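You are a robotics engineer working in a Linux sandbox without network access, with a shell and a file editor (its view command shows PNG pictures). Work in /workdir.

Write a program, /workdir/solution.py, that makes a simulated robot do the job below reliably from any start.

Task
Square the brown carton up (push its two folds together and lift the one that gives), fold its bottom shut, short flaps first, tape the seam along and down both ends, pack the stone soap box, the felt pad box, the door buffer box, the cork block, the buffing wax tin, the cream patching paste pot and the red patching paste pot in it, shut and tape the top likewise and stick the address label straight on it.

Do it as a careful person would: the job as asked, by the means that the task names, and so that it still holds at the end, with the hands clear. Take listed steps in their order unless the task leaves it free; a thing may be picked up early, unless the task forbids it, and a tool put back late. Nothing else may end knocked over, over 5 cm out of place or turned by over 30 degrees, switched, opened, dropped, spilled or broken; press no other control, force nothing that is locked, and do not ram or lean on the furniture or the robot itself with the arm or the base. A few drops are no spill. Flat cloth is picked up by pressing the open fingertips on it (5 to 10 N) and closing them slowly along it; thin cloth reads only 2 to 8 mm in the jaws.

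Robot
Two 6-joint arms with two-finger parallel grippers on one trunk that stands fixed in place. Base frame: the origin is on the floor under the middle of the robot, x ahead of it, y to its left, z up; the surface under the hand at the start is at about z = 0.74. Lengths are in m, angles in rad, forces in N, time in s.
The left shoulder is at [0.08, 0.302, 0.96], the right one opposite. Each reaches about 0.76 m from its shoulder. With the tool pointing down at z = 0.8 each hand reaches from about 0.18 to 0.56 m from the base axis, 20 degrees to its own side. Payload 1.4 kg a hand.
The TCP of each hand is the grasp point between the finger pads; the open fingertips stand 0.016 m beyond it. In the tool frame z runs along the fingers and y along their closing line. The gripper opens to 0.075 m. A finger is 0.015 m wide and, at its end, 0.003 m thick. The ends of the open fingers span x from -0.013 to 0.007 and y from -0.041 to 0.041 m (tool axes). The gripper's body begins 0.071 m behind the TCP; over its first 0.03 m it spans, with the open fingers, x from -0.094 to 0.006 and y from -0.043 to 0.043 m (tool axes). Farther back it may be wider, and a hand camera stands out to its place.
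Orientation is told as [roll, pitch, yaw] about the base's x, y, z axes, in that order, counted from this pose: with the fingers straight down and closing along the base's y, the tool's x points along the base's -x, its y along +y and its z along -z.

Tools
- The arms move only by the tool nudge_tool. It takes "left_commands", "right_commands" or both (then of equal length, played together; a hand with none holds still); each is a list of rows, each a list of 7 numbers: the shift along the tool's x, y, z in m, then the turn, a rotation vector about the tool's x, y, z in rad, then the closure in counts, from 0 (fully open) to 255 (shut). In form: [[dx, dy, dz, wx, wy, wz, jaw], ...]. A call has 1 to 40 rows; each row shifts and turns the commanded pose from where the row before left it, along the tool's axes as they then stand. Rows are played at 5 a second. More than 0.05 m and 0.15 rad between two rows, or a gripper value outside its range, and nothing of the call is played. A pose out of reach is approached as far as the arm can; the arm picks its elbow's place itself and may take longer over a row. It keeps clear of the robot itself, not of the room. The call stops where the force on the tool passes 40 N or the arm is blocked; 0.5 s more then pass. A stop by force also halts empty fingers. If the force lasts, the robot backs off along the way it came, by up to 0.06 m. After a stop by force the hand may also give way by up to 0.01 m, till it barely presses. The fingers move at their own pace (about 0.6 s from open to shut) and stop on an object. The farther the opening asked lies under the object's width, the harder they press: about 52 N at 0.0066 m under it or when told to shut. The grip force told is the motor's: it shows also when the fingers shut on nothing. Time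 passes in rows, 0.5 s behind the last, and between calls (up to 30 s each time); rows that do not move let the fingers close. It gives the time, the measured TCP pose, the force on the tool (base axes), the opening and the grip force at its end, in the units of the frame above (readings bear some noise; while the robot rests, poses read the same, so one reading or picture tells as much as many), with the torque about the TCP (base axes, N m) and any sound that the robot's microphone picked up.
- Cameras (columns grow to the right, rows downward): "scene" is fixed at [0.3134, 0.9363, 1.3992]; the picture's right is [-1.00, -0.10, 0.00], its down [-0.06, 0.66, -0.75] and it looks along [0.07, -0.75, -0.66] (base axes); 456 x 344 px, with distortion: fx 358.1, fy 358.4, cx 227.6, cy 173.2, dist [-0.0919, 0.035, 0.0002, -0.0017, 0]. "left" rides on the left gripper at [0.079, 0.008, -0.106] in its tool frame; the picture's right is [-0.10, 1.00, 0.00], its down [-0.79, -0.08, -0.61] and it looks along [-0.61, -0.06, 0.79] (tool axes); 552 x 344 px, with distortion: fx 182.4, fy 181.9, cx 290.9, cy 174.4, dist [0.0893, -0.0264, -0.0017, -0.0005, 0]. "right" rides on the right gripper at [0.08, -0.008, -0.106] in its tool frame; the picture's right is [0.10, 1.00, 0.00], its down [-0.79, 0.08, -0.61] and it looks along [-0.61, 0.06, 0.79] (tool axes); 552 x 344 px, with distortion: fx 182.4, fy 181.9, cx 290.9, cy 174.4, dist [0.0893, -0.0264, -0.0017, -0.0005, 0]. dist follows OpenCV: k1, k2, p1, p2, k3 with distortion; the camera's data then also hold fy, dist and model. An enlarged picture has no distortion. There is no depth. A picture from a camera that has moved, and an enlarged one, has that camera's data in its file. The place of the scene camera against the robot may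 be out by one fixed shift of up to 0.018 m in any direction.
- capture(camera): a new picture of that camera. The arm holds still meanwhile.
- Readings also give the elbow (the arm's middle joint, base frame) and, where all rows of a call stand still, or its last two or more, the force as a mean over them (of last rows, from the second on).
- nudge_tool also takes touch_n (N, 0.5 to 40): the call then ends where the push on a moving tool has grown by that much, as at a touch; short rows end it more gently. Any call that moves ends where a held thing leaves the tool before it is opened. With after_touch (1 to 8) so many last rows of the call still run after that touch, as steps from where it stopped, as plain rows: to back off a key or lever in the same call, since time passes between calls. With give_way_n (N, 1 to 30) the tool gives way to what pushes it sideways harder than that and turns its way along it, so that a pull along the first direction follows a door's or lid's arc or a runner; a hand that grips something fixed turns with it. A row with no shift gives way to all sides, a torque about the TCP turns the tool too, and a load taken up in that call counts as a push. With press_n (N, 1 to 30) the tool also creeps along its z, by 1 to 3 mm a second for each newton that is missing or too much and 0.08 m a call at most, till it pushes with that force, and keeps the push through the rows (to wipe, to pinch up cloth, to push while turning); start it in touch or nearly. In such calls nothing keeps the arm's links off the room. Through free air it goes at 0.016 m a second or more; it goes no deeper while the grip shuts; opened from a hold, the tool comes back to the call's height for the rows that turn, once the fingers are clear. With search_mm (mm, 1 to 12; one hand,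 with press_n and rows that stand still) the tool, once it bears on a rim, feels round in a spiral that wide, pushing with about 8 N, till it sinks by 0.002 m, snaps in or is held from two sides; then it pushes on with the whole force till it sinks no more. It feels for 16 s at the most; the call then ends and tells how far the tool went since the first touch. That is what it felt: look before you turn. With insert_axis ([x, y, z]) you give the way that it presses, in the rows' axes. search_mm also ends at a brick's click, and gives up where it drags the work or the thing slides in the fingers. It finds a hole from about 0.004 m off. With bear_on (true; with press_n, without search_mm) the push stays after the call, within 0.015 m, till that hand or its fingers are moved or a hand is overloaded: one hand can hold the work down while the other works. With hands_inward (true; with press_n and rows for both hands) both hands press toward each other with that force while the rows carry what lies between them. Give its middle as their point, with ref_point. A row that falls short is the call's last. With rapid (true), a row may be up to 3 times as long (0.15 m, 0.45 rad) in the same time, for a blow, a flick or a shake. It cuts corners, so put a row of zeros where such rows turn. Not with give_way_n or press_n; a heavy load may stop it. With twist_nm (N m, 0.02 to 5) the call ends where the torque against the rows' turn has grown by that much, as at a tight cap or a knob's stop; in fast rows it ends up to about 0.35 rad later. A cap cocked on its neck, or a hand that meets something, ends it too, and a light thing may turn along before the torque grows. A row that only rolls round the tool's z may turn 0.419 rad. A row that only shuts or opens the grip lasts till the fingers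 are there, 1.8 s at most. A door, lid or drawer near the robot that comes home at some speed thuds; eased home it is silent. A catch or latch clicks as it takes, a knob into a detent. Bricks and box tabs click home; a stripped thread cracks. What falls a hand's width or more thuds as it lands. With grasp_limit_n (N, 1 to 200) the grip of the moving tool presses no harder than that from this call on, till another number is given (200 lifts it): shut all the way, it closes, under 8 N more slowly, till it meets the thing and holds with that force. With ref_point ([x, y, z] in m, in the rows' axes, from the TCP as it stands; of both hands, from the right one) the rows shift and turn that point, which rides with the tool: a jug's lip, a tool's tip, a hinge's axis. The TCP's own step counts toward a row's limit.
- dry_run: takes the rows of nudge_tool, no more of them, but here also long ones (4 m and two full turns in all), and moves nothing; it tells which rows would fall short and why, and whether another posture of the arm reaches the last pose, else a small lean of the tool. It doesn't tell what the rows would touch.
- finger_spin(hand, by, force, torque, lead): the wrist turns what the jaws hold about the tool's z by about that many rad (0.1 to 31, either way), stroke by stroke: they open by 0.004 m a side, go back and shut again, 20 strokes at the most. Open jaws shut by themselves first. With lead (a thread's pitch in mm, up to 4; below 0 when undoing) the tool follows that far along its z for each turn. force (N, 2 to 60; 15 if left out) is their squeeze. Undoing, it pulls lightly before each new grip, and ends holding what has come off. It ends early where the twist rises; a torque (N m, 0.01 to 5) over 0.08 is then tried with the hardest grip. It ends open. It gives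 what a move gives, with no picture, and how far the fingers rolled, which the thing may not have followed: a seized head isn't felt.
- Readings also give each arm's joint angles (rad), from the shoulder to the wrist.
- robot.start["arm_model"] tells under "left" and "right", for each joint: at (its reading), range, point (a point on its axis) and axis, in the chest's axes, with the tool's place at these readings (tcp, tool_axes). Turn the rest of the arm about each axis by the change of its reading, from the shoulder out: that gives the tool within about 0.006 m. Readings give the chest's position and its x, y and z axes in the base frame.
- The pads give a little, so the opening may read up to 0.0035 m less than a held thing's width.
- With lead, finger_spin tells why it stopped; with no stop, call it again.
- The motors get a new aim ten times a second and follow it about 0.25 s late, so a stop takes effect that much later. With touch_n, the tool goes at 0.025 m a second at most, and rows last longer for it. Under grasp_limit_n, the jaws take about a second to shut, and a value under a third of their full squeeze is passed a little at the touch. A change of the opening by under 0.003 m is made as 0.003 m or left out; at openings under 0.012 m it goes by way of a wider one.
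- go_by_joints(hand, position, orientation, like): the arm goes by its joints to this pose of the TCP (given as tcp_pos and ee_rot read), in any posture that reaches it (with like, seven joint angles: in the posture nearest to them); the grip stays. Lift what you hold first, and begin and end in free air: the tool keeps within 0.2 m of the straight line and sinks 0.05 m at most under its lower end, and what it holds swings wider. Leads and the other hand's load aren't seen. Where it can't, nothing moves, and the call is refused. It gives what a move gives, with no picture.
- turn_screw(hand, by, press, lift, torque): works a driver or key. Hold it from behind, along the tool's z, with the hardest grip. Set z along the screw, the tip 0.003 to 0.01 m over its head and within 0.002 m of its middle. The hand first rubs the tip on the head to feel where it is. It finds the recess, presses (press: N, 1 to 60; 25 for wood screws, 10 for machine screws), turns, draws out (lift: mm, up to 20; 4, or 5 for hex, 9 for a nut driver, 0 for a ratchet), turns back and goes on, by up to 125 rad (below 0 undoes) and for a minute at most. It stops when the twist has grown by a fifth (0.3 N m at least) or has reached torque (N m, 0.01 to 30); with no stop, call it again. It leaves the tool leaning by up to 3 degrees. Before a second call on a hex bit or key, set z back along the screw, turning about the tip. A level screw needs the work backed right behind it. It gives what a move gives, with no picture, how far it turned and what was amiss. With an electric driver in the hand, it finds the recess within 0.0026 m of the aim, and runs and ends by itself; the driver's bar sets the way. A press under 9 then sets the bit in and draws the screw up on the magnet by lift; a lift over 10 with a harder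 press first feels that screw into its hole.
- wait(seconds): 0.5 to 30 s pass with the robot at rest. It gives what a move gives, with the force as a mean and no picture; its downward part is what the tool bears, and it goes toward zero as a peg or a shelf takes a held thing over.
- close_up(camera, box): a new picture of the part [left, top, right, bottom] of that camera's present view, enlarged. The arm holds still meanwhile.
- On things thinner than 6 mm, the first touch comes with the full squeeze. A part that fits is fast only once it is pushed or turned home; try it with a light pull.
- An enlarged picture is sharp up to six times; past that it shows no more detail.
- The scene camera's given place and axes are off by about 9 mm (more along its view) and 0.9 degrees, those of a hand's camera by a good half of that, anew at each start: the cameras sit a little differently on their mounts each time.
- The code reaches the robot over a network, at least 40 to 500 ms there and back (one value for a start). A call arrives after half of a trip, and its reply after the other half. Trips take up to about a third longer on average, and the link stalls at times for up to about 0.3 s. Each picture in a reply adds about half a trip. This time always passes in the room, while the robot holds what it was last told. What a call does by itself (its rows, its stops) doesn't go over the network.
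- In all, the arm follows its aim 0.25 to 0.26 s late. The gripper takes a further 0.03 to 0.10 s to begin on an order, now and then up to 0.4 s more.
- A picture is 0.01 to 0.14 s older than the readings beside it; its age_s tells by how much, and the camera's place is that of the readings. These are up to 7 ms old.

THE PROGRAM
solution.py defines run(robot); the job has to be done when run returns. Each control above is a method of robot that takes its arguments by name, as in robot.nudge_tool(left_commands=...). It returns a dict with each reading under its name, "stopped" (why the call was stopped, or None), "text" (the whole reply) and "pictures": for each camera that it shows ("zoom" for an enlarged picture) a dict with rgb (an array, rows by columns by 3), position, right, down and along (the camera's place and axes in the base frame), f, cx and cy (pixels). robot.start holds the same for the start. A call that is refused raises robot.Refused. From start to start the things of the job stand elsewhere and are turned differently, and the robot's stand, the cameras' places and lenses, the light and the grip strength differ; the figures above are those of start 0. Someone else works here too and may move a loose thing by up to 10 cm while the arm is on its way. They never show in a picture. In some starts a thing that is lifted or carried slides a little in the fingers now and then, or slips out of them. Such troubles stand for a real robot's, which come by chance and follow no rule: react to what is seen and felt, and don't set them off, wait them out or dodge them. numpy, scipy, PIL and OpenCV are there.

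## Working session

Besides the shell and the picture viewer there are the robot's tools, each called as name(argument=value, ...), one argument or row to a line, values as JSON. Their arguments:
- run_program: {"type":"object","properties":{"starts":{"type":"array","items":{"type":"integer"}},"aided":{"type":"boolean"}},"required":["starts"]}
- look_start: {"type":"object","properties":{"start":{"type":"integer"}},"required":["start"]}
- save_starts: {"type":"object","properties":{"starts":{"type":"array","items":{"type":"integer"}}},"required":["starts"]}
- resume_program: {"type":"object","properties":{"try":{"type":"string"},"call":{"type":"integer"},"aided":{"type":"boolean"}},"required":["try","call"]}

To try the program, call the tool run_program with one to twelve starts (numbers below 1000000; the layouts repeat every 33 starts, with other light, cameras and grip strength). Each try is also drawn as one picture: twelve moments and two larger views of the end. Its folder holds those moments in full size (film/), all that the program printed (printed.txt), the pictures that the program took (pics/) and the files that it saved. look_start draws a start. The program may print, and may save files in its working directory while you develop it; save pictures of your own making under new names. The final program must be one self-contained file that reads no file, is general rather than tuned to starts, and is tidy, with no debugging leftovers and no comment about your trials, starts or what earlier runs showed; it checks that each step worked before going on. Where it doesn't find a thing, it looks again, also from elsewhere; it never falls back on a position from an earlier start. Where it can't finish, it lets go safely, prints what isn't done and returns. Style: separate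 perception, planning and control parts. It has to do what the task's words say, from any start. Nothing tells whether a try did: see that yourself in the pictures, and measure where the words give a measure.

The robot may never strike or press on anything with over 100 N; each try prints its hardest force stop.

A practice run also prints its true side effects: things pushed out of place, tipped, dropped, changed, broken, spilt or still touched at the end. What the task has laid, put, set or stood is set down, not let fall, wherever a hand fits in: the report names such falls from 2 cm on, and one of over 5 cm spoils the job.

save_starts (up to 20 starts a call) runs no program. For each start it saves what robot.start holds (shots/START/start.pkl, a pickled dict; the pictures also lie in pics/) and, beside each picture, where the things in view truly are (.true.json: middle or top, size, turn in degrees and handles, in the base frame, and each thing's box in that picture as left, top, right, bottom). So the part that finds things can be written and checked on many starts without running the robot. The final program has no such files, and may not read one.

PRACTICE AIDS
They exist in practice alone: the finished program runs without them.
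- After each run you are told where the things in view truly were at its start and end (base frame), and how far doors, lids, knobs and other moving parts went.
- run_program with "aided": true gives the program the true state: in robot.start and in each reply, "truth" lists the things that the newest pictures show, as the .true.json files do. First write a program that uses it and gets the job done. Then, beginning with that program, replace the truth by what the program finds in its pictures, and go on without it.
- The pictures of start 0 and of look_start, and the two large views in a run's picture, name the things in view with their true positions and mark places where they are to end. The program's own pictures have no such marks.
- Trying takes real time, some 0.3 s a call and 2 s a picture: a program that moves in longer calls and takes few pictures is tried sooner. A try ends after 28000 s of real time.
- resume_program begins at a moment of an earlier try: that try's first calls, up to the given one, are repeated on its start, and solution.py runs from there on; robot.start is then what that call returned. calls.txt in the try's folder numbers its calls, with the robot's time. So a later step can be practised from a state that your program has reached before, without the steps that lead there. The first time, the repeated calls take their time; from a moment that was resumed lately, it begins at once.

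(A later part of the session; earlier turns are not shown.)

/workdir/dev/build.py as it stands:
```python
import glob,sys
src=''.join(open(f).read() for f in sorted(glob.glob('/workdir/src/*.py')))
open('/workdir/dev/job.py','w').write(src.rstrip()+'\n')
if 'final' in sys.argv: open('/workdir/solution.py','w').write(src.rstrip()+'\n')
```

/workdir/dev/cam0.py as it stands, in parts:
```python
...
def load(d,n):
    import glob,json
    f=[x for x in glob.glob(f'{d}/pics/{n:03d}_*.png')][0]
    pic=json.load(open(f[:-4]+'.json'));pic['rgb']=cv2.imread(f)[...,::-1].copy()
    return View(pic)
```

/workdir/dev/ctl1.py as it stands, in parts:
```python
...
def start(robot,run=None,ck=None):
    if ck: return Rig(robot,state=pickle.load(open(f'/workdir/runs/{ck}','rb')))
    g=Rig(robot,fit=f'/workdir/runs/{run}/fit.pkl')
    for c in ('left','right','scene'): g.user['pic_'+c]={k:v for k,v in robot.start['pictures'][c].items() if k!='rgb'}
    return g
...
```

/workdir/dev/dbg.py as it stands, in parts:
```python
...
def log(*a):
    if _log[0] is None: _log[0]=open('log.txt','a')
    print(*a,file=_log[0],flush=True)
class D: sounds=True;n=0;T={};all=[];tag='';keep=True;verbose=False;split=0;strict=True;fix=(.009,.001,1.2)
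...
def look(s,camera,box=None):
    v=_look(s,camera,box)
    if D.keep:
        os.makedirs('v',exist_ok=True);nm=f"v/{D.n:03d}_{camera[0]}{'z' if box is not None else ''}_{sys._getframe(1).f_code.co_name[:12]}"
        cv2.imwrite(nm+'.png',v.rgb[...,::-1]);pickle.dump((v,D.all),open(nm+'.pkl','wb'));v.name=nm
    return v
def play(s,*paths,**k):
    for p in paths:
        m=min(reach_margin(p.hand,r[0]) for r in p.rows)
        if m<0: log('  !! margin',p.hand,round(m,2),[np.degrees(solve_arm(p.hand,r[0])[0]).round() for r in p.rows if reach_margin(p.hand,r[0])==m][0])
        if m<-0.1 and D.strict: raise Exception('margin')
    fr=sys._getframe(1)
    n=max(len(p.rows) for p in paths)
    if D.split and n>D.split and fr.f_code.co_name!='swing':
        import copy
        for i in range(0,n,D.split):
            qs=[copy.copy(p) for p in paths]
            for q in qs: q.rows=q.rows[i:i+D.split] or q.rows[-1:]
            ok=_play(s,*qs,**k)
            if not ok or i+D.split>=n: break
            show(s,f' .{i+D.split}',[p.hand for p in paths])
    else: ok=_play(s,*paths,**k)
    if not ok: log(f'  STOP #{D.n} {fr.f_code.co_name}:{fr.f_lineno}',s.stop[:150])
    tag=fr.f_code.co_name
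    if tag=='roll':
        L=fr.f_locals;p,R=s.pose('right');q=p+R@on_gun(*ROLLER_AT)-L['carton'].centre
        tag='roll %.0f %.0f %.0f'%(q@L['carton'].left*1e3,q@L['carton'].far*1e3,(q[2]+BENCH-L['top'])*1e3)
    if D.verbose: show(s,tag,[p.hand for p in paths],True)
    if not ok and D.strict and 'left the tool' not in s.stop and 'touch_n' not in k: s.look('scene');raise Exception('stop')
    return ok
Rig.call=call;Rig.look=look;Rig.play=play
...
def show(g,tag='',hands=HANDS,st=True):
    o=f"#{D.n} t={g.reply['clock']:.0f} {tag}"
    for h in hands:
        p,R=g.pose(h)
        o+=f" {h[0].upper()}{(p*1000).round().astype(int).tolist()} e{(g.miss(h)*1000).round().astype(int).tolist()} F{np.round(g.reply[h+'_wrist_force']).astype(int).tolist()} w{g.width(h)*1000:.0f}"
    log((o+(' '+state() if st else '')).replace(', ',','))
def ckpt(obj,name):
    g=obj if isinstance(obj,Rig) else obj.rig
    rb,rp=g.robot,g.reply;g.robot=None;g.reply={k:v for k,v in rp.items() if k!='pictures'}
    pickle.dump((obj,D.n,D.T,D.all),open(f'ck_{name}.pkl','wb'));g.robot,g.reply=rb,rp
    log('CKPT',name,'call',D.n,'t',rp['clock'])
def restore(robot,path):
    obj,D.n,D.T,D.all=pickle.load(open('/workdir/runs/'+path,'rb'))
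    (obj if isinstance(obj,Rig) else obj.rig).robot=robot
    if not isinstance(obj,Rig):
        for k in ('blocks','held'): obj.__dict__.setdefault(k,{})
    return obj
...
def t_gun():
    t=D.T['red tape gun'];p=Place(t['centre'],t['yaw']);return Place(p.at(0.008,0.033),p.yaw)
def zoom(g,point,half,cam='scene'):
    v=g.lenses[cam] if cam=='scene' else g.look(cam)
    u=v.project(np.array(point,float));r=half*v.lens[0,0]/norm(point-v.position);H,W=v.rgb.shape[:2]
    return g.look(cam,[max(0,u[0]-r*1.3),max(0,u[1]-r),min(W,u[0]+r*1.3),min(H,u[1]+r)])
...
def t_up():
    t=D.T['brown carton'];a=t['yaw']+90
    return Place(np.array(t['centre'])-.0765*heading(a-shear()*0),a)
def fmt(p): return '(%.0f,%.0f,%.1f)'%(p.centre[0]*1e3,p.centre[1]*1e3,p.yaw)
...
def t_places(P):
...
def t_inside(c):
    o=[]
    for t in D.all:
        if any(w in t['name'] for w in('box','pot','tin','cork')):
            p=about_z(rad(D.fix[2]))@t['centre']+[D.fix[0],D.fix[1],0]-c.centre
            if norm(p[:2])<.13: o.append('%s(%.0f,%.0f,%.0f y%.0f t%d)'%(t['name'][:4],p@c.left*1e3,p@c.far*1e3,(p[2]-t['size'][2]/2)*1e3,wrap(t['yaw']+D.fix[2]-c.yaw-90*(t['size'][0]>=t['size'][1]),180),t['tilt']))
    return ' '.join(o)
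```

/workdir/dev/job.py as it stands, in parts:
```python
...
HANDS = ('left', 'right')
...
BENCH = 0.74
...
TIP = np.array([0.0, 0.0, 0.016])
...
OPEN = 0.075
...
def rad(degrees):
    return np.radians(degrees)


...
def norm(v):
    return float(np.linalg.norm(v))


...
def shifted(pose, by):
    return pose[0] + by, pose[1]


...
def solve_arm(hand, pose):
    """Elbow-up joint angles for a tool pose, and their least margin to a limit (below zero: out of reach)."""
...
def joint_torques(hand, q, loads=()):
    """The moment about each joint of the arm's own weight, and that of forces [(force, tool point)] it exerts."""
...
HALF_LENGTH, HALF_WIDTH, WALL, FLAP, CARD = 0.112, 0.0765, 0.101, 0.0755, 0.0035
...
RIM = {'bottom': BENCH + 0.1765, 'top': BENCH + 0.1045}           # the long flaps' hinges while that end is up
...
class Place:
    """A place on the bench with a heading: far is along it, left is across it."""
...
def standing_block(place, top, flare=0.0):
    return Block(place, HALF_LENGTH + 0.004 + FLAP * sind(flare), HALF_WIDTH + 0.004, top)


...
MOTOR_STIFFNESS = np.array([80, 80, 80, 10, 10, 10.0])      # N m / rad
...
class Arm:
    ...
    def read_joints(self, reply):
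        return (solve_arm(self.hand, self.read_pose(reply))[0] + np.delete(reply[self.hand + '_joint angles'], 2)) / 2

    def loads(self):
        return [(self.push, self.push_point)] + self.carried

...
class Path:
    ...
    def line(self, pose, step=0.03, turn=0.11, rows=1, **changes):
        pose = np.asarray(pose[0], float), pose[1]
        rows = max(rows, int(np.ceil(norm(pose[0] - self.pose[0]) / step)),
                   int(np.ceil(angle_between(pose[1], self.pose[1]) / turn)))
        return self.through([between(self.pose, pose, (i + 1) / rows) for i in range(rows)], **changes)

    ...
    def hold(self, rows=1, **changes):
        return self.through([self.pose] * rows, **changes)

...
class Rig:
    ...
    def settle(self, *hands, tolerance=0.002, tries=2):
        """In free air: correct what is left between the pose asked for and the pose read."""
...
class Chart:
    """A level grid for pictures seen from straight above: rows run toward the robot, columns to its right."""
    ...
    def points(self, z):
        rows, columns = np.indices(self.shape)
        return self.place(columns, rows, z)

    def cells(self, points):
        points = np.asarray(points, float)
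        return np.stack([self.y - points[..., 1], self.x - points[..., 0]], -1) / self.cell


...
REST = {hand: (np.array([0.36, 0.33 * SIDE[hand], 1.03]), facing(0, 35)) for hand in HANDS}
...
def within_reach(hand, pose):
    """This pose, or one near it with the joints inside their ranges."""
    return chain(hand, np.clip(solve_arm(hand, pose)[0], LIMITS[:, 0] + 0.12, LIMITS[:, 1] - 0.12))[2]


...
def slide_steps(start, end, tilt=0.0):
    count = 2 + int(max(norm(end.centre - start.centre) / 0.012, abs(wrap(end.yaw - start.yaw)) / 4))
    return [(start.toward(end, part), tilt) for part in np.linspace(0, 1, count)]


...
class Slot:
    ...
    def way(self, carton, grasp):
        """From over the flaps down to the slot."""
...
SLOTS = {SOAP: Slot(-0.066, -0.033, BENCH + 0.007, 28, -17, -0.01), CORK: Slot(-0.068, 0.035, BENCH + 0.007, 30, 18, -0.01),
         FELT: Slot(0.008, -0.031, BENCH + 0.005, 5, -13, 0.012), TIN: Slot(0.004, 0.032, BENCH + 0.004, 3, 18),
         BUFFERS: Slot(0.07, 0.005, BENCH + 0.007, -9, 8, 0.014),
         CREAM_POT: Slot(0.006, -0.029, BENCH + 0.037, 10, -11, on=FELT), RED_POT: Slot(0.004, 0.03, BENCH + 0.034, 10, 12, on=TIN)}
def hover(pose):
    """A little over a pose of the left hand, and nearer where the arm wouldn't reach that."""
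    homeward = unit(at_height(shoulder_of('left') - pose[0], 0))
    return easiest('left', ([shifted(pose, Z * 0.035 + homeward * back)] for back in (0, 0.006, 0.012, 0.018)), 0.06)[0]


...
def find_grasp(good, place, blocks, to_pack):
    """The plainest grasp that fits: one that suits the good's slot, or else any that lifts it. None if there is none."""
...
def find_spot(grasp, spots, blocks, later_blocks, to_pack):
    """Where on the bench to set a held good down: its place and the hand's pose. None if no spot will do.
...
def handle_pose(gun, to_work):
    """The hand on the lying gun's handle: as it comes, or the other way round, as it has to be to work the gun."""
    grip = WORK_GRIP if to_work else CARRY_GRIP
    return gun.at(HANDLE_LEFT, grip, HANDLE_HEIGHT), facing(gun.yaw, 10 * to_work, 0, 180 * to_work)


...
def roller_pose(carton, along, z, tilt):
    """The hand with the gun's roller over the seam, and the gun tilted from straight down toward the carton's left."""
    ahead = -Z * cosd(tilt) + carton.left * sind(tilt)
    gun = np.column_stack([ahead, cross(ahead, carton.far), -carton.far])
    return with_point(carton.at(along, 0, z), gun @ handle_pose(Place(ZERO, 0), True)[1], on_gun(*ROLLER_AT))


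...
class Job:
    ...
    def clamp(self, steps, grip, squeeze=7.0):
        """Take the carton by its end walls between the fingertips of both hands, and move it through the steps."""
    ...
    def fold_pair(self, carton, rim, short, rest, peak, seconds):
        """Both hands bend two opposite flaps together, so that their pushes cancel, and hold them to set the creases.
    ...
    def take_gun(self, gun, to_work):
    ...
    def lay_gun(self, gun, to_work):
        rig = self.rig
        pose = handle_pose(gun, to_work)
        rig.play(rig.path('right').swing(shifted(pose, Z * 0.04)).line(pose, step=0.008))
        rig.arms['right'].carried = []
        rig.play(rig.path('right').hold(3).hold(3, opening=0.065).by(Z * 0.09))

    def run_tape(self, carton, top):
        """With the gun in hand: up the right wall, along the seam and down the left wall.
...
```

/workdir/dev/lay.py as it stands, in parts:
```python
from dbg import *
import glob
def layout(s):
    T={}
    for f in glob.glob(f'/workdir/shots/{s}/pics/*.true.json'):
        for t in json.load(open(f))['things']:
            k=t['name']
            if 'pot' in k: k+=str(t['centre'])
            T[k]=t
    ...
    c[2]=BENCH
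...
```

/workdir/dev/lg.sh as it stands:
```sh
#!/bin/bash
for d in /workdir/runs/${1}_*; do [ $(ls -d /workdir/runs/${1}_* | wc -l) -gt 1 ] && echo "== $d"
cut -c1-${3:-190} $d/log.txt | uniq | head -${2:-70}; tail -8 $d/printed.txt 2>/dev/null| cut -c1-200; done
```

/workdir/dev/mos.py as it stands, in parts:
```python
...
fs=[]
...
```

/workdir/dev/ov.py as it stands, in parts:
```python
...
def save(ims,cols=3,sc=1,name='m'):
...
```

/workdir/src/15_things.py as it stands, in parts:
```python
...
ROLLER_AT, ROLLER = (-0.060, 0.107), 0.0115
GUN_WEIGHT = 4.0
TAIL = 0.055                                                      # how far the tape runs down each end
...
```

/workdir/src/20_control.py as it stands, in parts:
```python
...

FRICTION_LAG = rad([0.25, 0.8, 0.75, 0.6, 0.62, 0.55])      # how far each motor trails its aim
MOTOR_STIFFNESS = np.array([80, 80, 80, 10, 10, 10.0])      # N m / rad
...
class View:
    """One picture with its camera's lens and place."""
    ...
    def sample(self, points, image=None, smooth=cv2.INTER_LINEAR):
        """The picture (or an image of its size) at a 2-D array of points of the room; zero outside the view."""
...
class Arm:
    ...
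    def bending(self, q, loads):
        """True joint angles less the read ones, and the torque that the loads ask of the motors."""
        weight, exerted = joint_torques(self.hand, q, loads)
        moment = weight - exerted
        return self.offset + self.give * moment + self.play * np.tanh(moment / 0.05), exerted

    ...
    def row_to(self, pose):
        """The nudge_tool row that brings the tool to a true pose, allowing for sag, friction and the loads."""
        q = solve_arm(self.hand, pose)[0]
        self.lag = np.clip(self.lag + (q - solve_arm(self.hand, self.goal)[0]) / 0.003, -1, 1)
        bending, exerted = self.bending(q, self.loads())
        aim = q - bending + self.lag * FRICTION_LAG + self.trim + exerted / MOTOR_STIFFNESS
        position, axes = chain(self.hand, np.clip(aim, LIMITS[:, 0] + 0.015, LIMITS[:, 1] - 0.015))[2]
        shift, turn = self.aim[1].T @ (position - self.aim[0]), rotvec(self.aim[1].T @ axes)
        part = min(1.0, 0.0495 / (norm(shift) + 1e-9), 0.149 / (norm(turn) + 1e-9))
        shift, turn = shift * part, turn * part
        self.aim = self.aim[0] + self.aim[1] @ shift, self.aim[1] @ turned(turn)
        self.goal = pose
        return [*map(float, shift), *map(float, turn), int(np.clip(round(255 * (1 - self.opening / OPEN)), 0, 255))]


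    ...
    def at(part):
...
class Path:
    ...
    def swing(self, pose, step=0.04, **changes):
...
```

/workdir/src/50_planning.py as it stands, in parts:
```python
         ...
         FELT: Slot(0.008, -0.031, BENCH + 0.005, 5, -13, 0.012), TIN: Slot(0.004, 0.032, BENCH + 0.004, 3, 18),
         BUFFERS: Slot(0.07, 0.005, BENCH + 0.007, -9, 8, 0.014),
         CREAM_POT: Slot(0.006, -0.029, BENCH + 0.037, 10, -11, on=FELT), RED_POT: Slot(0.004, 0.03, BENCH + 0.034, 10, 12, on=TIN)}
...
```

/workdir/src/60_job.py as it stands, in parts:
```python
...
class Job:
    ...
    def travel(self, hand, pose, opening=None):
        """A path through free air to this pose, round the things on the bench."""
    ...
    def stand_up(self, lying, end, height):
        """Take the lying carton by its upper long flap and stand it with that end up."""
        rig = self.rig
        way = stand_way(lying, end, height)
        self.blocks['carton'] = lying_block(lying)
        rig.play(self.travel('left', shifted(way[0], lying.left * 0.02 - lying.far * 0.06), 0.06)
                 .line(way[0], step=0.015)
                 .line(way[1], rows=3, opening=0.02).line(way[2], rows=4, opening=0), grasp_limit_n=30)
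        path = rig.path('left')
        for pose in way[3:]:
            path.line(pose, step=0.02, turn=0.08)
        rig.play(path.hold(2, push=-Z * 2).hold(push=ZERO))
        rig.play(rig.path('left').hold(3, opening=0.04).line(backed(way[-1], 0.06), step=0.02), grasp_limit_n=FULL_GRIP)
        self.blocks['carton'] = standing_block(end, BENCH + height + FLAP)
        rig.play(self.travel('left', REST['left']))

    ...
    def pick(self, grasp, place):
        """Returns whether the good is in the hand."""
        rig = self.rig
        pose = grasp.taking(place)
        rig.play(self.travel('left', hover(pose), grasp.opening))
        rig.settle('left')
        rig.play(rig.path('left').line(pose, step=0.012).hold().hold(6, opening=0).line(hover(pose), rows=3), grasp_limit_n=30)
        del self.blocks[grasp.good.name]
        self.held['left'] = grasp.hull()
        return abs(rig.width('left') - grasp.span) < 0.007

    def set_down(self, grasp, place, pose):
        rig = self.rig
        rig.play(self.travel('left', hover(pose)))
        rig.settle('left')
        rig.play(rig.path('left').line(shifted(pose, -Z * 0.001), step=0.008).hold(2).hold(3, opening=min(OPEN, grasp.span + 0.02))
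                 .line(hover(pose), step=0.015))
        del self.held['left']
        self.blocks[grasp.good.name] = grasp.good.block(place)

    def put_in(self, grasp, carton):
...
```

View /workdir/tmp/m.png

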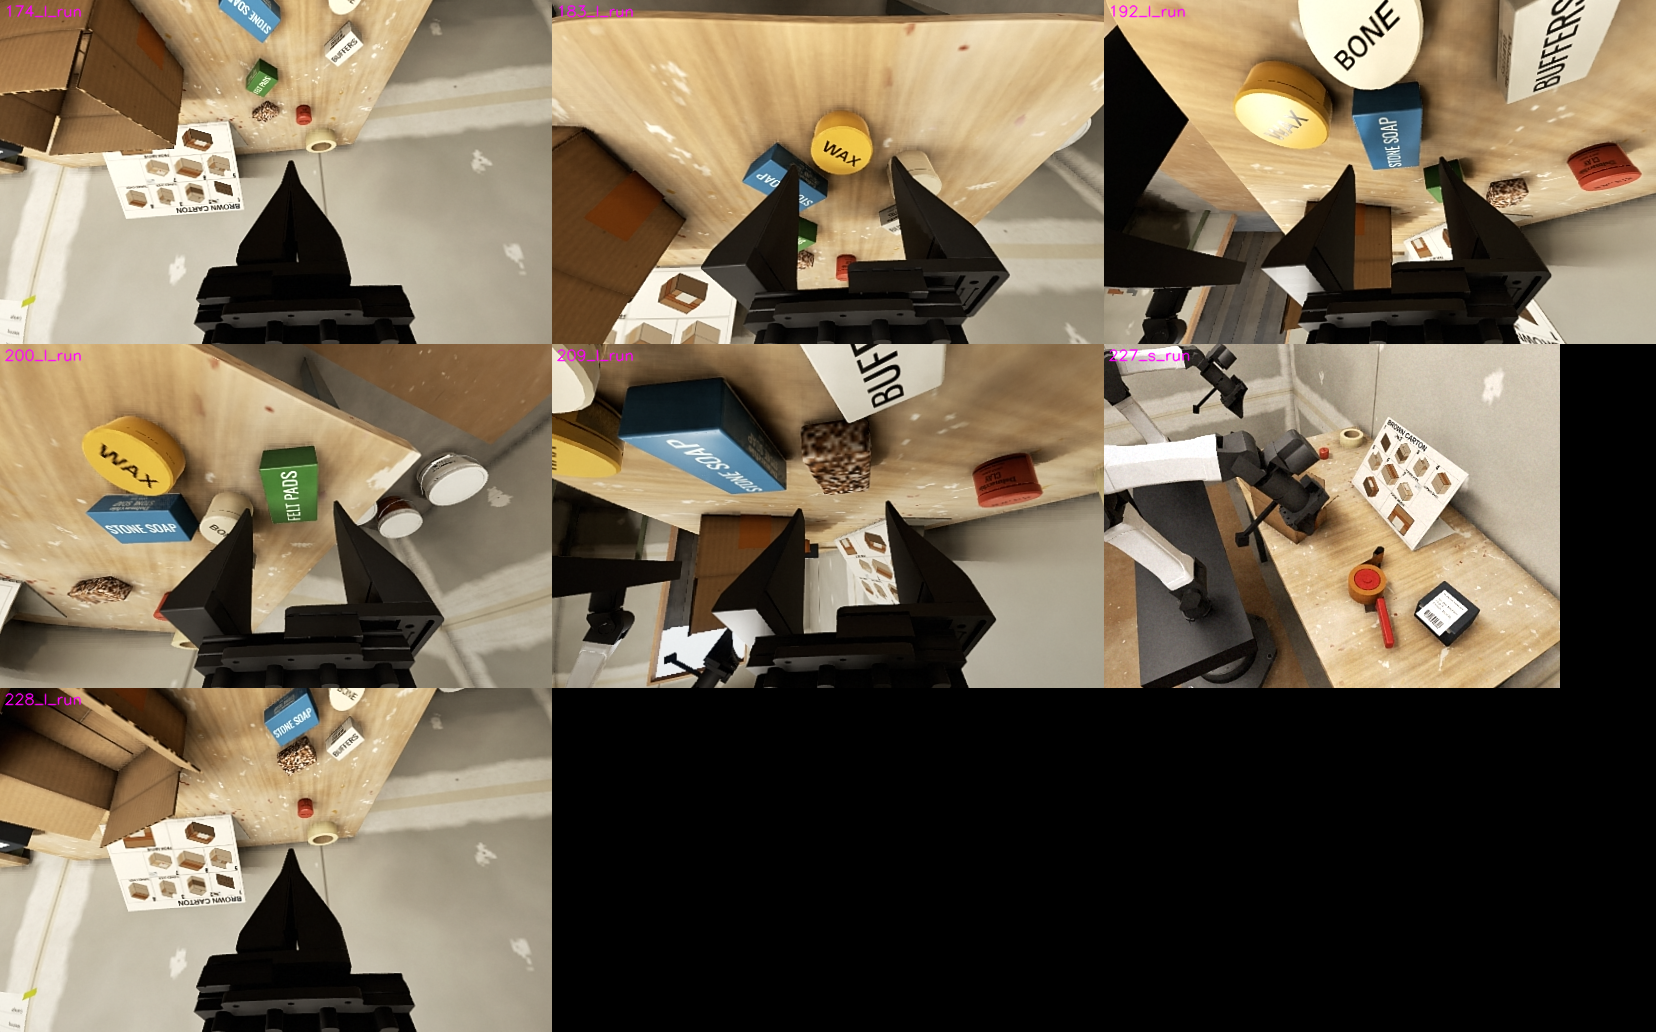

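```bash
cd /workdir; python3 - <<'EOF'
p='src/60_job.py';s=open(p).read()
s=s.replace("""        rig.play(rig.path('left').line(pose, step=0.012).hold().hold(6, opening=0).line(hover(pose), rows=3), grasp_limit_n=30)
        del self.blocks[grasp.good.name]
""","""        rig.play(rig.path('left').line(pose, step=0.012))
        rig.settle('left', tolerance=0.003)
        rig.play(rig.path('left').hold(6, opening=0), grasp_limit_n=30)
        rig.arms['left'].carried = [(Z * GOOD_WEIGHT, TIP)]
        rig.play(rig.path('left').line(hover(hover(pose)), rows=5))
        del self.blocks[grasp.good.name]
""")
s=s.replace("""        rig.play(rig.path('left').line(shifted(pose, -Z * 0.001), step=0.008).hold(2).hold(3, opening=min(OPEN, grasp.span + 0.02))
                 .line(hover(pose), step=0.015))
""","""        rig.arms['left'].carried = []
        rig.play(rig.path('left').line(shifted(pose, -Z * 0.001), step=0.008).hold(2).hold(3, opening=min(OPEN, grasp.span + 0.02))
                 .line(hover(pose), step=0.015))
""")
s=s.replace("""        path = rig.path('left')
        for pose in way[2:]:""","""        rig.arms['left'].carried = []
        path = rig.path('left')
        for pose in way[2:]:""")
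open(p,'w').write(s)
p='src/15_things.py';s=open(p).read()
s=s.replace("GUN_WEIGHT = 4.0","GUN_WEIGHT, GOOD_WEIGHT = 4.0, 0.8")
open(p,'w').write(s)
p='dev/dbg.py';s=open(p).read()
s=s.replace("""    tag=fr.f_code.co_name
""","""    tag=fr.f_code.co_name
    for p in paths:
        a=s.arms[p.hand]
        if ok and not a.push.any():
            q=a.read_joints(s.reply);w,e=joint_torques(p.hand,q,a.loads())
            print(tag,p.hand,len(a.carried),*np.r_[q,solve_arm(p.hand,a.aim)[0]-q-e/MOTOR_STIFFNESS,a.lag,w].round(5),file=open('servo.txt','a'))
""",1)
open(p,'w').write(s)
EOF
python3 dev/build.py; cat > solution.py <<'EOF'
import sys; sys.path.insert(0,'/workdir/dev')
from dbg import *
spots=sorted((np.array([x,y,BENCH]) for x in np.arange(.36,.62,.02) for y in np.arange(.26,.52,.02)),key=lambda p:norm(p-[.42,.36,BENCH]))
def run(robot):
    j=restore(robot,'076_start9/ck_flare.pkl');g=rig=j.rig
    P={h:j.P[h.name] for h in GOODS};c=t_up()
    bl=lambda h:[b for k,b in j.blocks.items() if k!=h.name]
    for n in range(12):
        for h in GOODS:
            if h not in P or SLOTS[h].on in P: continue
            gr=find_grasp(h,P[h],bl(h),True)
            if gr:
                log(h.name,(gr.turn,gr.pitch,gr.roll,gr.askew,gr.shift),j.pick(gr,P[h]));del P[h]
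                D.verbose=True;j.put_in(gr,c);D.verbose=False
                g.look('left');c=t_up();t_places(P);log('   ',fmt(c),t_inside(c));break
            gr=find_grasp(h,P[h],bl(h),False);sp=gr and find_spot(gr,spots,bl(h),[],True)
            if sp:
                log('>',h.name,j.pick(gr,P[h]));j.set_down(gr,*sp);P[h]=sp[0];g.look('left');t_places(P);break
        if not P: break
    g.play(*[j.travel(h,REST[h]) for h in HANDS]);g.look('scene');g.look('left');show(g);log(fmt(t_up()));ckpt(j,'packed')
EOF
```

```text
(no output)
```

resume_program(
  try="runs/076_start9",
  call=228,
  aided=true,
)

```text
start 9: the program ran to its end; ended at 678 s after 90 calls; force stops 0; side effects: none; picture: runs/077_start9/film.png
truly, at the start (base frame, m): brown carton middle [0.498, -0.03, 0.742], turned -98.0 degrees; stone soap box middle [0.429, 0.272, 0.754], turned -140.0 degrees; brown carton inside top [0.454, -0.024, 0.818], turned -98.0 degrees; felt pad box middle [0.559, 0.254, 0.756], turned 136.0 degrees; door buffer box middle [0.51, 0.42, 0.752], turned 135.0 degrees; cork block middle [0.682, 0.232, 0.753], turned 36.0 degrees; buffing wax tin middle [0.374, 0.162, 0.755], turned 38.0 degrees; patching paste pot middle [0.417, 0.404, 0.76], turned 57.0 degrees; patching paste pot middle [0.702, 0.341, 0.76], turned -101.0 degrees; address label middle [0.611, -0.557, 0.815], turned -79.0 degrees; brown carton front bottom flap middle [0.41, -0.018, 0.742], turned to 0.0 degrees (shut 90.0, open 0.0); brown carton back bottom flap middle [0.389, -0.166, 0.751], turned to 0.0 degrees (shut 90.0, open 0.0); brown carton left bottom flap middle [0.419, 0.016, 0.748], turned to 0.0 degrees (shut 90.0, open 0.0); brown carton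 back wall middle [0.477, -0.179, 0.751], turned to 178.0 degrees (shut 90.0, open 0.0); brown carton left wall middle [0.503, 0.005, 0.748], turned to 2.0 degrees (shut 90.0, open 0.0); brown carton right wall middle [0.472, -0.214, 0.744], turned to 2.0 degrees (shut 90.0, open 0.0)
truly, at the end (base frame, m): brown carton middle [0.477, 0.062, 0.792], turned -66.0 degrees; stone soap box middle [0.399, -0.041, 0.761], turned 111.0 degrees; brown carton inside top [0.407, 0.031, 0.748], turned -66.0 degrees; felt pad box middle [0.354, 0.028, 0.762], turned 115.0 degrees; cork block middle [0.464, -0.008, 0.76], turned 36.0 degrees; buffing wax tin middle [0.434, 0.049, 0.759], turned -14.0 degrees; patching paste pot middle [0.37, 0.024, 0.797], turned -27.0 degrees; patching paste pot middle [0.434, 0.043, 0.794], turned -172.0 degrees; address label middle [0.611, -0.557, 0.815], turned -79.0 degrees; brown carton left top flap middle [0.349, 0.157, 0.862], turned to -53.0 degrees (shut 90.0, open 0.0); red tape gun middle [0.498, -0.407, 0.769], turned 69.0 degrees; brown carton left wall middle [0.363, 0.13, 0.792], turned to 87.4 degrees (shut 90.0, open 0.0); brown carton right top flap middle [0.467, -0.1, 0.864], turned to -48.8 degrees (shut 90.0, open 0.0); brown carton front top flap middle [0.477, 0.062, 0.881], turned to 0.8 degrees (shut 90.0, open 0.0); brown carton back top flap middle [0.34, -0.006, 0.881], turned to 1.0 degrees (shut 90.0, open 0.0); brown carton right wall middle [0.454, -0.075, 0.792], turned to 87.4 degrees (shut 90.0, open 0.0)
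truly, parts that move: brown carton front bottom flap turns from 90 (shut) to 0 (open) degrees: 0 at the start, 0 to 90.2 on the way, 90.1 at the end; brown carton back bottom flap turns from 90 (shut) to 0 (open) degrees: 0 at the start, 0 to 90.2 on the way, 90 at the end; brown carton left bottom flap turns from 90 (shut) to 0 (open) degrees: 0 at the start, 0 to 89.9 on the way, 89.8 at the end; brown carton back wall turns from 90 (shut) to 0 (open) degrees: 178 at the start, 92.6 to 178 on the way, 92.6 at the end; brown carton left wall turns from 90 (shut) to 0 (open) degrees: 2 at the start, 2 to 87.4 on the way, 87.4 at the end; brown carton right wall turns from 90 (shut) to 0 (open) degrees: 2 at the start, 2 to 87.4 on the way, 87.4 at the end; brown carton right top flap turns from 90 (shut) to 0 (open) degrees: 0.2 at the start, -85.2 to 0.2 on the way, -48.8 at the end; brown carton left top flap turns from 90 (shut) to 0 (open) degrees: 0 at the start, -91.7 to 0 on the way, -53 at the end
```

```bash
cd /workdir; dev/lg.sh 077 70 230 | grep -v settle; rm -f tmp/m.png; python3 dev/mos.py runs/077_start9 3 1 'v/*.png'
```

```text
stone soap box (180, 28, 0, 0, -0.01) True
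#234 t=488 put_in L[414,3,849] e[-3,-3,1] F[0,-1,1] w48 |[492,66,792] y-66 t90
#236 t=492 put_in L[415,-23,777] e[1,1,2] F[-2,2,3] w48 |[492,66,792] y-66 t90
#237 t=496 put_in L[419,6,949] e[1,0,-12] F[-1,0,-3] w58 ltf=-53 rtf=-49 |[492,66,792] y-66 t90
    (422,35,24.2) ston(-62,-37,7 y-7 t0)
felt pad box (180, 5, 0, 0, 0.012) True
#245 t=516 put_in L[411,24,852] e[1,-1,1] F[-7,5,-2] w44 |[492,66,792] y-66 t90
#246 t=518 put_in L[394,22,780] e[-1,0,1] F[0,-1,4] w44 |[492,66,792] y-66 t90
#247 t=523 put_in L[407,25,972] e[-2,-2,-3] F[1,-3,-2] w54 ltf=-53 rtf=-49 |[492,66,792] y-66 t90
    (422,35,24.2) ston(-62,-37,7 y-7 t0) felt(9,-38,6 y-2 t4)
door buffer box (180, -9, 0, 0, 0.014) True
#255 t=542 put_in L[410,65,853] e[-1,1,1] F[0,2,2] w39 ltf=-53 |[492,66,792] y-66 t90
#256 t=545 put_in L[406,92,776] e[5,3,4] F[0,0,5] w39 ltf=-53 |[489,68,792] y-66 t90
#257 t=549 put_in L[409,63,969] e[-2,-2,-1] F[0,0,-3] w49 ltf=-53 rtf=-49 |[489,68,792] y-66 t90
    (419,37,24.2) ston(-64,-36,7 y-5 t0) felt(18,-51,6 y2 t5) door(69,12,8 y-2 t0)
cork block (180, 30, 0, 0, -0.01) True
#266 t=568 put_in L[441,15,845] e[-3,-6,-2] F[0,0,1] w44 |[489,68,792] y-66 t90
#269 t=573 put_in L[468,5,774] e[-3,3,1] F[0,2,4] w44 |[489,68,792] y-66 t90
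#270 t=578 put_in L[444,20,953] e[-1,-1,-5] F[-2,0,-3] w54 ltf=-53 rtf=-49 |[485,73,792] y-65 t90
    (415,40,25.2) ston(-62,-37,7 y-3 t0) felt(19,-50,6 y1 t5) cork(-59,36,7 y12 t0)
buffing wax tin (-49.26125260710673, 3, 0, 0, 0.0) True
#277 t=594 put_in L[427,51,848] e[0,-1,-2] F[1,1,1] w53 ltf=-53 |[485,73,792] y-65 t90
#279 t=599 put_in L[439,59,776] e[-1,-1,-2] F[0,0,4] w53 |[485,73,792] y-65 t90
#280 t=603 put_in L[428,50,959] e[1,-2,-8] F[-1,-2,-4] w63 ltf=-53 rtf=-49 |[485,73,792] y-65 t90
    (415,40,25.2) ston(-62,-37,7 y-3 t0) felt(19,-50,6 y1 t5) door(69,13,8 y-3 t0) cork(-59,36,7 y12 t0) buff(6,32,4 y51 t0)
cream patching paste pot (-40.56283230781095, 10, 0, 0, 0.0) True
#288 t=622 put_in L[398,41,892] e[-1,0,2] F[1,1,2] w45 ltf=-53 rtf=-49 |[485,73,792] y-65 t90
#290 t=626 put_in L[384,38,818] e[-2,1,1] F[-1,0,5] w45 |[485,73,792] y-65 t90
#291 t=630 put_in L[397,40,966] e[-3,-2,-8] F[0,-2,-3] w55 ltf=-53 rtf=-49 |[485,73,792] y-65 t90
    (415,40,25.2) ston(-62,-37,7 y-3 t0) felt(19,-50,6 y1 t5) door(69,13,8 y-3 t0) cork(-59,36,7 y12 t0) buff(6,32,4 y51 t0) patc(9,-37,37 y39 t5)
> red patching paste pot True
red patching paste pot (105.31407879290188, 10, 0, 0, 0.0) True
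#310 t=665 put_in L[418,53,884] e[-8,0,-4] F[1,-2,2] w45 ltf=-53 rtf=-49 |[485,73,792] y-65 t90
#313 t=670 put_in L[436,59,814] e[-2,-1,0] F[2,-2,5] w45 ltf=-53 rtf=-49 |[485,73,792] y-65 t90
#314 t=675 put_in L[426,52,969] e[0,0,-5] F[-5,3,-3] w55 ltf=-53 rtf=-49 |[485,73,792] y-65 t90
    (415,40,25.2) ston(-62,-37,7 y-3 t0) felt(19,-50,6 y1 t5) door(69,13,8 y-3 t0) cork(-59,36,7 y12 t0) buff(6,32,4 y52 t0) patc(9,-37,37 y39 t5) patc(0,29,34 y74 t0)
#318 t=678  L[361,332,1035] e[1,2,5] F[4,0,4] w55 R[361,-333,1027] e[1,-4,-3] F[0,0,1] w0 ltf=-53 rtf=-49 |[485,73,792] y-65 t90
(415,40,25.2)
CKPT packed call 318 t 677.5
```

View /workdir/tmp/m.png

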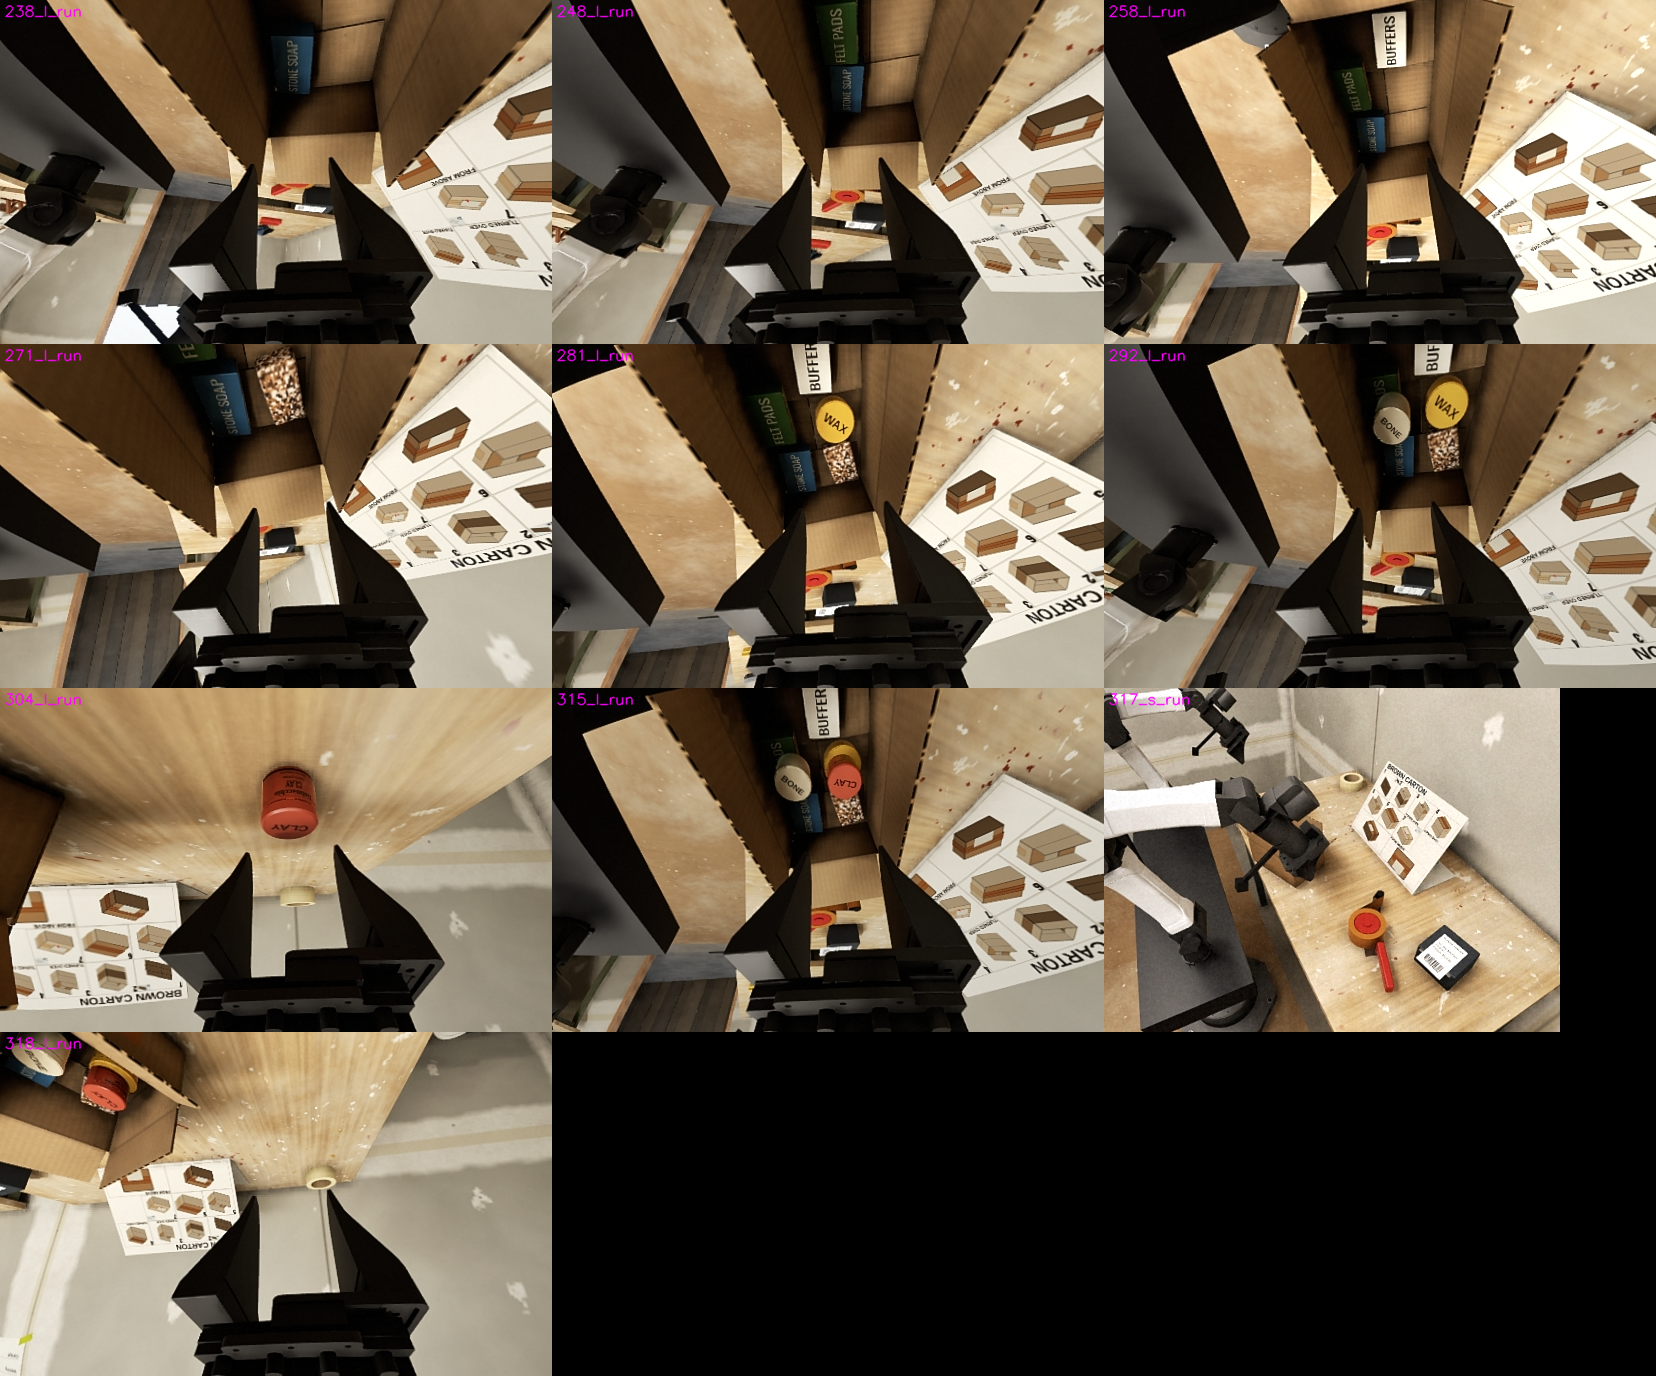

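```bash
cd /workdir; sed -i 's/BUFFERS: Slot(0.07, 0.005, BENCH + 0.007, -9, 8, 0.014)/BUFFERS: Slot(0.07, 0.018, BENCH + 0.007, -9, 10, 0.014)/' src/50_planning.py; python3 dev/build.py; cat runs/071_start9/solution.py; cat runs/069_start9/solution.py; cat > dev/fr_fit.py <<'EOF'
import numpy as np,sys,glob
np.set_printoptions(precision=2,suppress=True,linewidth=200)
for f in sys.argv[1:]:
  L=[l.split() for l in open(f)]
  for h in('left','right'):
    R=np.array([list(map(float,l[2:])) for l in L if l[1]==h and l[0] not in('settle',) and l[2]=='0'])
    if len(R)<8: continue
    q,e,lag,w=R[:,1:7],np.degrees(R[:,7:13]),R[:,13:19],R[:,19:25]
    for j in range(6):
        k=abs(lag[:,j])>.9
        A=np.c_[lag[k,j],lag[k,j]*abs(w[k,j]),np.ones(k.sum()),w[k,j]];x=np.linalg.lstsq(A,e[k,j],rcond=1e-3)[0]
        print(h,j,k.sum(),x,'res',np.std(e[k,j]-A@x).round(2),'w',abs(w[k,j]).min().round(1),abs(w[k,j]).max().round(1))
EOF
python3 dev/fr_fit.py runs/077_start9/servo.txt
```

```text
import sys; sys.path.insert(0,'/workdir/dev')
from dbg import *
def run(robot):
    j=restore(robot,'069_start9/ck_gun.pkl');g=rig=j.rig
    D.verbose=True
    c=t_stand();gun=Place([.505,-.445],70);gun=Place(gun.at(-HANDLE_LEFT,-WORK_GRIP),70)
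    j.run_tape(c,RIM['bottom']+CARD/2);zoom(g,c.at(0,0,.93),.2);g.look('left');ckpt(j,'taped')
    g.play(g.path('right').swing(roller_pose(c,-0.15,1.0,5)))
    g.play(g.path('right').swing(within_reach('right',shifted(handle_pose(gun,True),[-0.08,0,0.14]))))
    j.lay_gun(gun,True)
    j.blocks['carton']=standing_block(c,.92)
    g.play(*[j.travel(h,REST[h]) for h in HANDS]);g.look('scene');ckpt(j,'laid')
    for _ in range(3):
        j.swivel(t_stand(),Place([.44,0],0),.918);g.look('scene')
        if abs(t_stand().yaw)<5: break
    ckpt(j,'swiv')
    f=t_stand();log(f.centre,f.yaw)
    D.split=8
    j.roll_over(f,Place([.48,0],0),(-.078,-.126),(.078,.054),np.array([0,-.005]));g.look('scene');ckpt(j,'t2')
    log(D.T['brown carton'],D.T['inside'])
import sys; sys.path.insert(0,'/workdir/dev')
from dbg import *
def run(robot):
    j=restore(robot,'068_start9/ck_slid.pkl');g=rig=j.rig
    D.verbose=True
    c=t_stand()
    j.fold_pair(c,RIM['bottom'],False);zoom(g,c.at(0,0,.93),.2)
    if D.T['back bottom flap']['now']<45: return
    c=t_stand();j.blocks['carton']=standing_block(c,0.965)
    g.play(*[j.travel(h,REST[h]) for h in HANDS]);g.look('right');ckpt(j,'long')
    gun=t_gun()
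    j.take_gun(gun,False)
    spot=Place(gun.at(0,-0.05),70)
    j.lay_gun(spot,False);g.look('scene')
    gun=t_gun();ckpt(j,'turned')
    j.take_gun(gun,True)
    g.play(g.path('right').line(within_reach('right',shifted(g.arms['right'].goal,[-0.08,0,0.1]))).swing(roller_pose(c,-0.2,0.95,5)))
    g.look('scene');ckpt(j,'gun')
    j.run_tape(c,RIM['bottom']+CARD/2);zoom(g,c.at(0,0,.93),.2);g.look('left');ckpt(j,'taped')
    g.play(g.path('right').swing(roller_pose(c,-0.15,1.0,5)))
    g.play(g.path('right').swing(within_reach('right',shifted(handle_pose(gun,True),[-0.08,0,0.14]))))
    j.lay_gun(gun,True)
    g.play(*[j.travel(h,REST[h]) for h in HANDS]);zoom(g,c.at(0,0,.93),.2);ckpt(j,'laid')
left 0 36 [0.23 0.   0.2  0.  ] res 0.25 w 0.0 0.0
left 1 39 [-0.03  0.1  -0.44  0.07] res 0.27 w 3.8 14.2
left 2 39 [-0.76  0.31  1.52 -0.51] res 0.52 w 3.7 6.0
left 3 38 [ 0.79  0.1   0.64 -0.33] res 0.5 w 0.0 1.0
left 4 40 [ 0.46  0.83 -0.17 -0.33] res 0.38 w 0.0 0.3
left 5 39 [ 0.56 -4.1   0.04  1.62] res 0.2 w 0.0 0.0
```

```bash
cd /workdir; python3 - <<'EOF'
p='src/20_control.py';s=open(p).read()
s=s.replace("FRICTION_LAG = rad([0.25, 0.8, 0.75, 0.6, 0.62, 0.55])      # how far each motor trails its aim","FRICTION_LAG = rad([0.25, 0.15, 0.3, 0.7, 0.55, 0.55])      # how far each motor trails its aim,\nLOAD_LAG = rad([0.05, 0.08, 0.1, 0.1, 0.1, 0.1])            # and how much more for each N m that it bears")
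s=s.replace('''        """True joint angles less the read ones, and the torque that the loads ask of the motors."""''','''        """True joint angles less the read ones, the moment on each joint, and the loads' share of the motors' torque."""''')
s=s.replace("np.tanh(moment / 0.05), exerted","np.tanh(moment / 0.05), moment, exerted")
s=s.replace("""        bending, exerted = self.bending(q, self.loads())
        aim = q - bending + self.lag * FRICTION_LAG + self.trim + exerted / MOTOR_STIFFNESS""","""        bending, moment, exerted = self.bending(q, self.loads())
        aim = q - bending + self.lag * (FRICTION_LAG + LOAD_LAG * np.abs(moment)) + self.trim + exerted / MOTOR_STIFFNESS""")
open(p,'w').write(s)
EOF
python3 dev/build.py; cat > solution.py <<'EOF'
import sys; sys.path.insert(0,'/workdir/dev')
from dbg import *
def run(robot):
    j=restore(robot,'077_start9/ck_packed.pkl');g=rig=j.rig
    D.verbose=True
    c=t_up();top=RIM['top']
    j.fold_pair(c,top,True,-50,151,20);j.blocks['carton']=standing_block(c,.92)
    g.look('left');c=t_up();log(fmt(c),t_inside(c));ckpt(j,'short')
    e=Place([.44,-.03],52);j.clamp(slide_steps(c,e),(0,.06),9);j.blocks['carton']=standing_block(e,.92)
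    g.look('scene');c=t_up();log(fmt(c));ckpt(j,'slid')
    j.fold_pair(c,top,False,0,92,4);j.blocks['carton']=standing_block(c,top+.05)
    g.play(*[j.travel(h,REST[h]) for h in HANDS]);g.look('right');g.look('left');c=t_up();log(fmt(c));ckpt(j,'long')
    gun=t_gun();j.take_gun(gun,True)
    g.play(g.path('right').line(within_reach('right',shifted(g.arms['right'].goal,[-0.08,0,0.1]))).swing(roller_pose(c,-0.2,0.88,5)))
    g.look('scene');ckpt(j,'gun')
    j.run_tape(c,top+CARD/2);zoom(g,c.at(0,0,.85),.2);g.look('left');ckpt(j,'taped')
    g.play(g.path('right').swing(roller_pose(c,-0.15,.95,5)))
    g.play(g.path('right').swing(within_reach('right',shifted(handle_pose(gun,True),[-0.08,0,0.14]))))
    j.lay_gun(gun,True);j.blocks['carton']=standing_block(c,top+.005)
    g.play(*[j.travel(h,REST[h]) for h in HANDS]);g.look('right');g.look('left');ckpt(j,'laid')
EOF
cat > dev/ortho_all.py <<'EOF'
from lay import *
from ov import save
ims=[]
ch=Chart((.1,1.05),(-1.0,1.0),.004)
for s in map(int,sys.argv[1:]):
    st=pickle.load(open(f'/workdir/shots/{s}/start.pkl','rb'));v=View(st['pictures']['scene'],'scene')
    im=v.sample(ch.points(BENCH))
    for h in HANDS:
        w=View(st['pictures'][h],h).sample(ch.points(BENCH));k=im.max(2)==0;im[k]=w[k]
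    for y in np.arange(-.8,.81,.2): cv2.line(im,*[tuple(ch.cells([x,y]).astype(int)) for x in(.1,1.05)],(0,255,255) if abs(y)<.01 else (0,120,255))
    for x in(.3,.5,.7,.9): cv2.line(im,*[tuple(ch.cells([x,y]).astype(int)) for y in(-1,1)],(0,120,255))
    cv2.putText(im,str(s),(3,15),0,.5,(255,0,255));ims.append(im)
save(ims,3)
EOF
cd dev; python3 ortho_all.py 0 2 6 11 13 17 19 21 22 25 29 30 31 32 3 16 27 1
```

```text
(no output)
```

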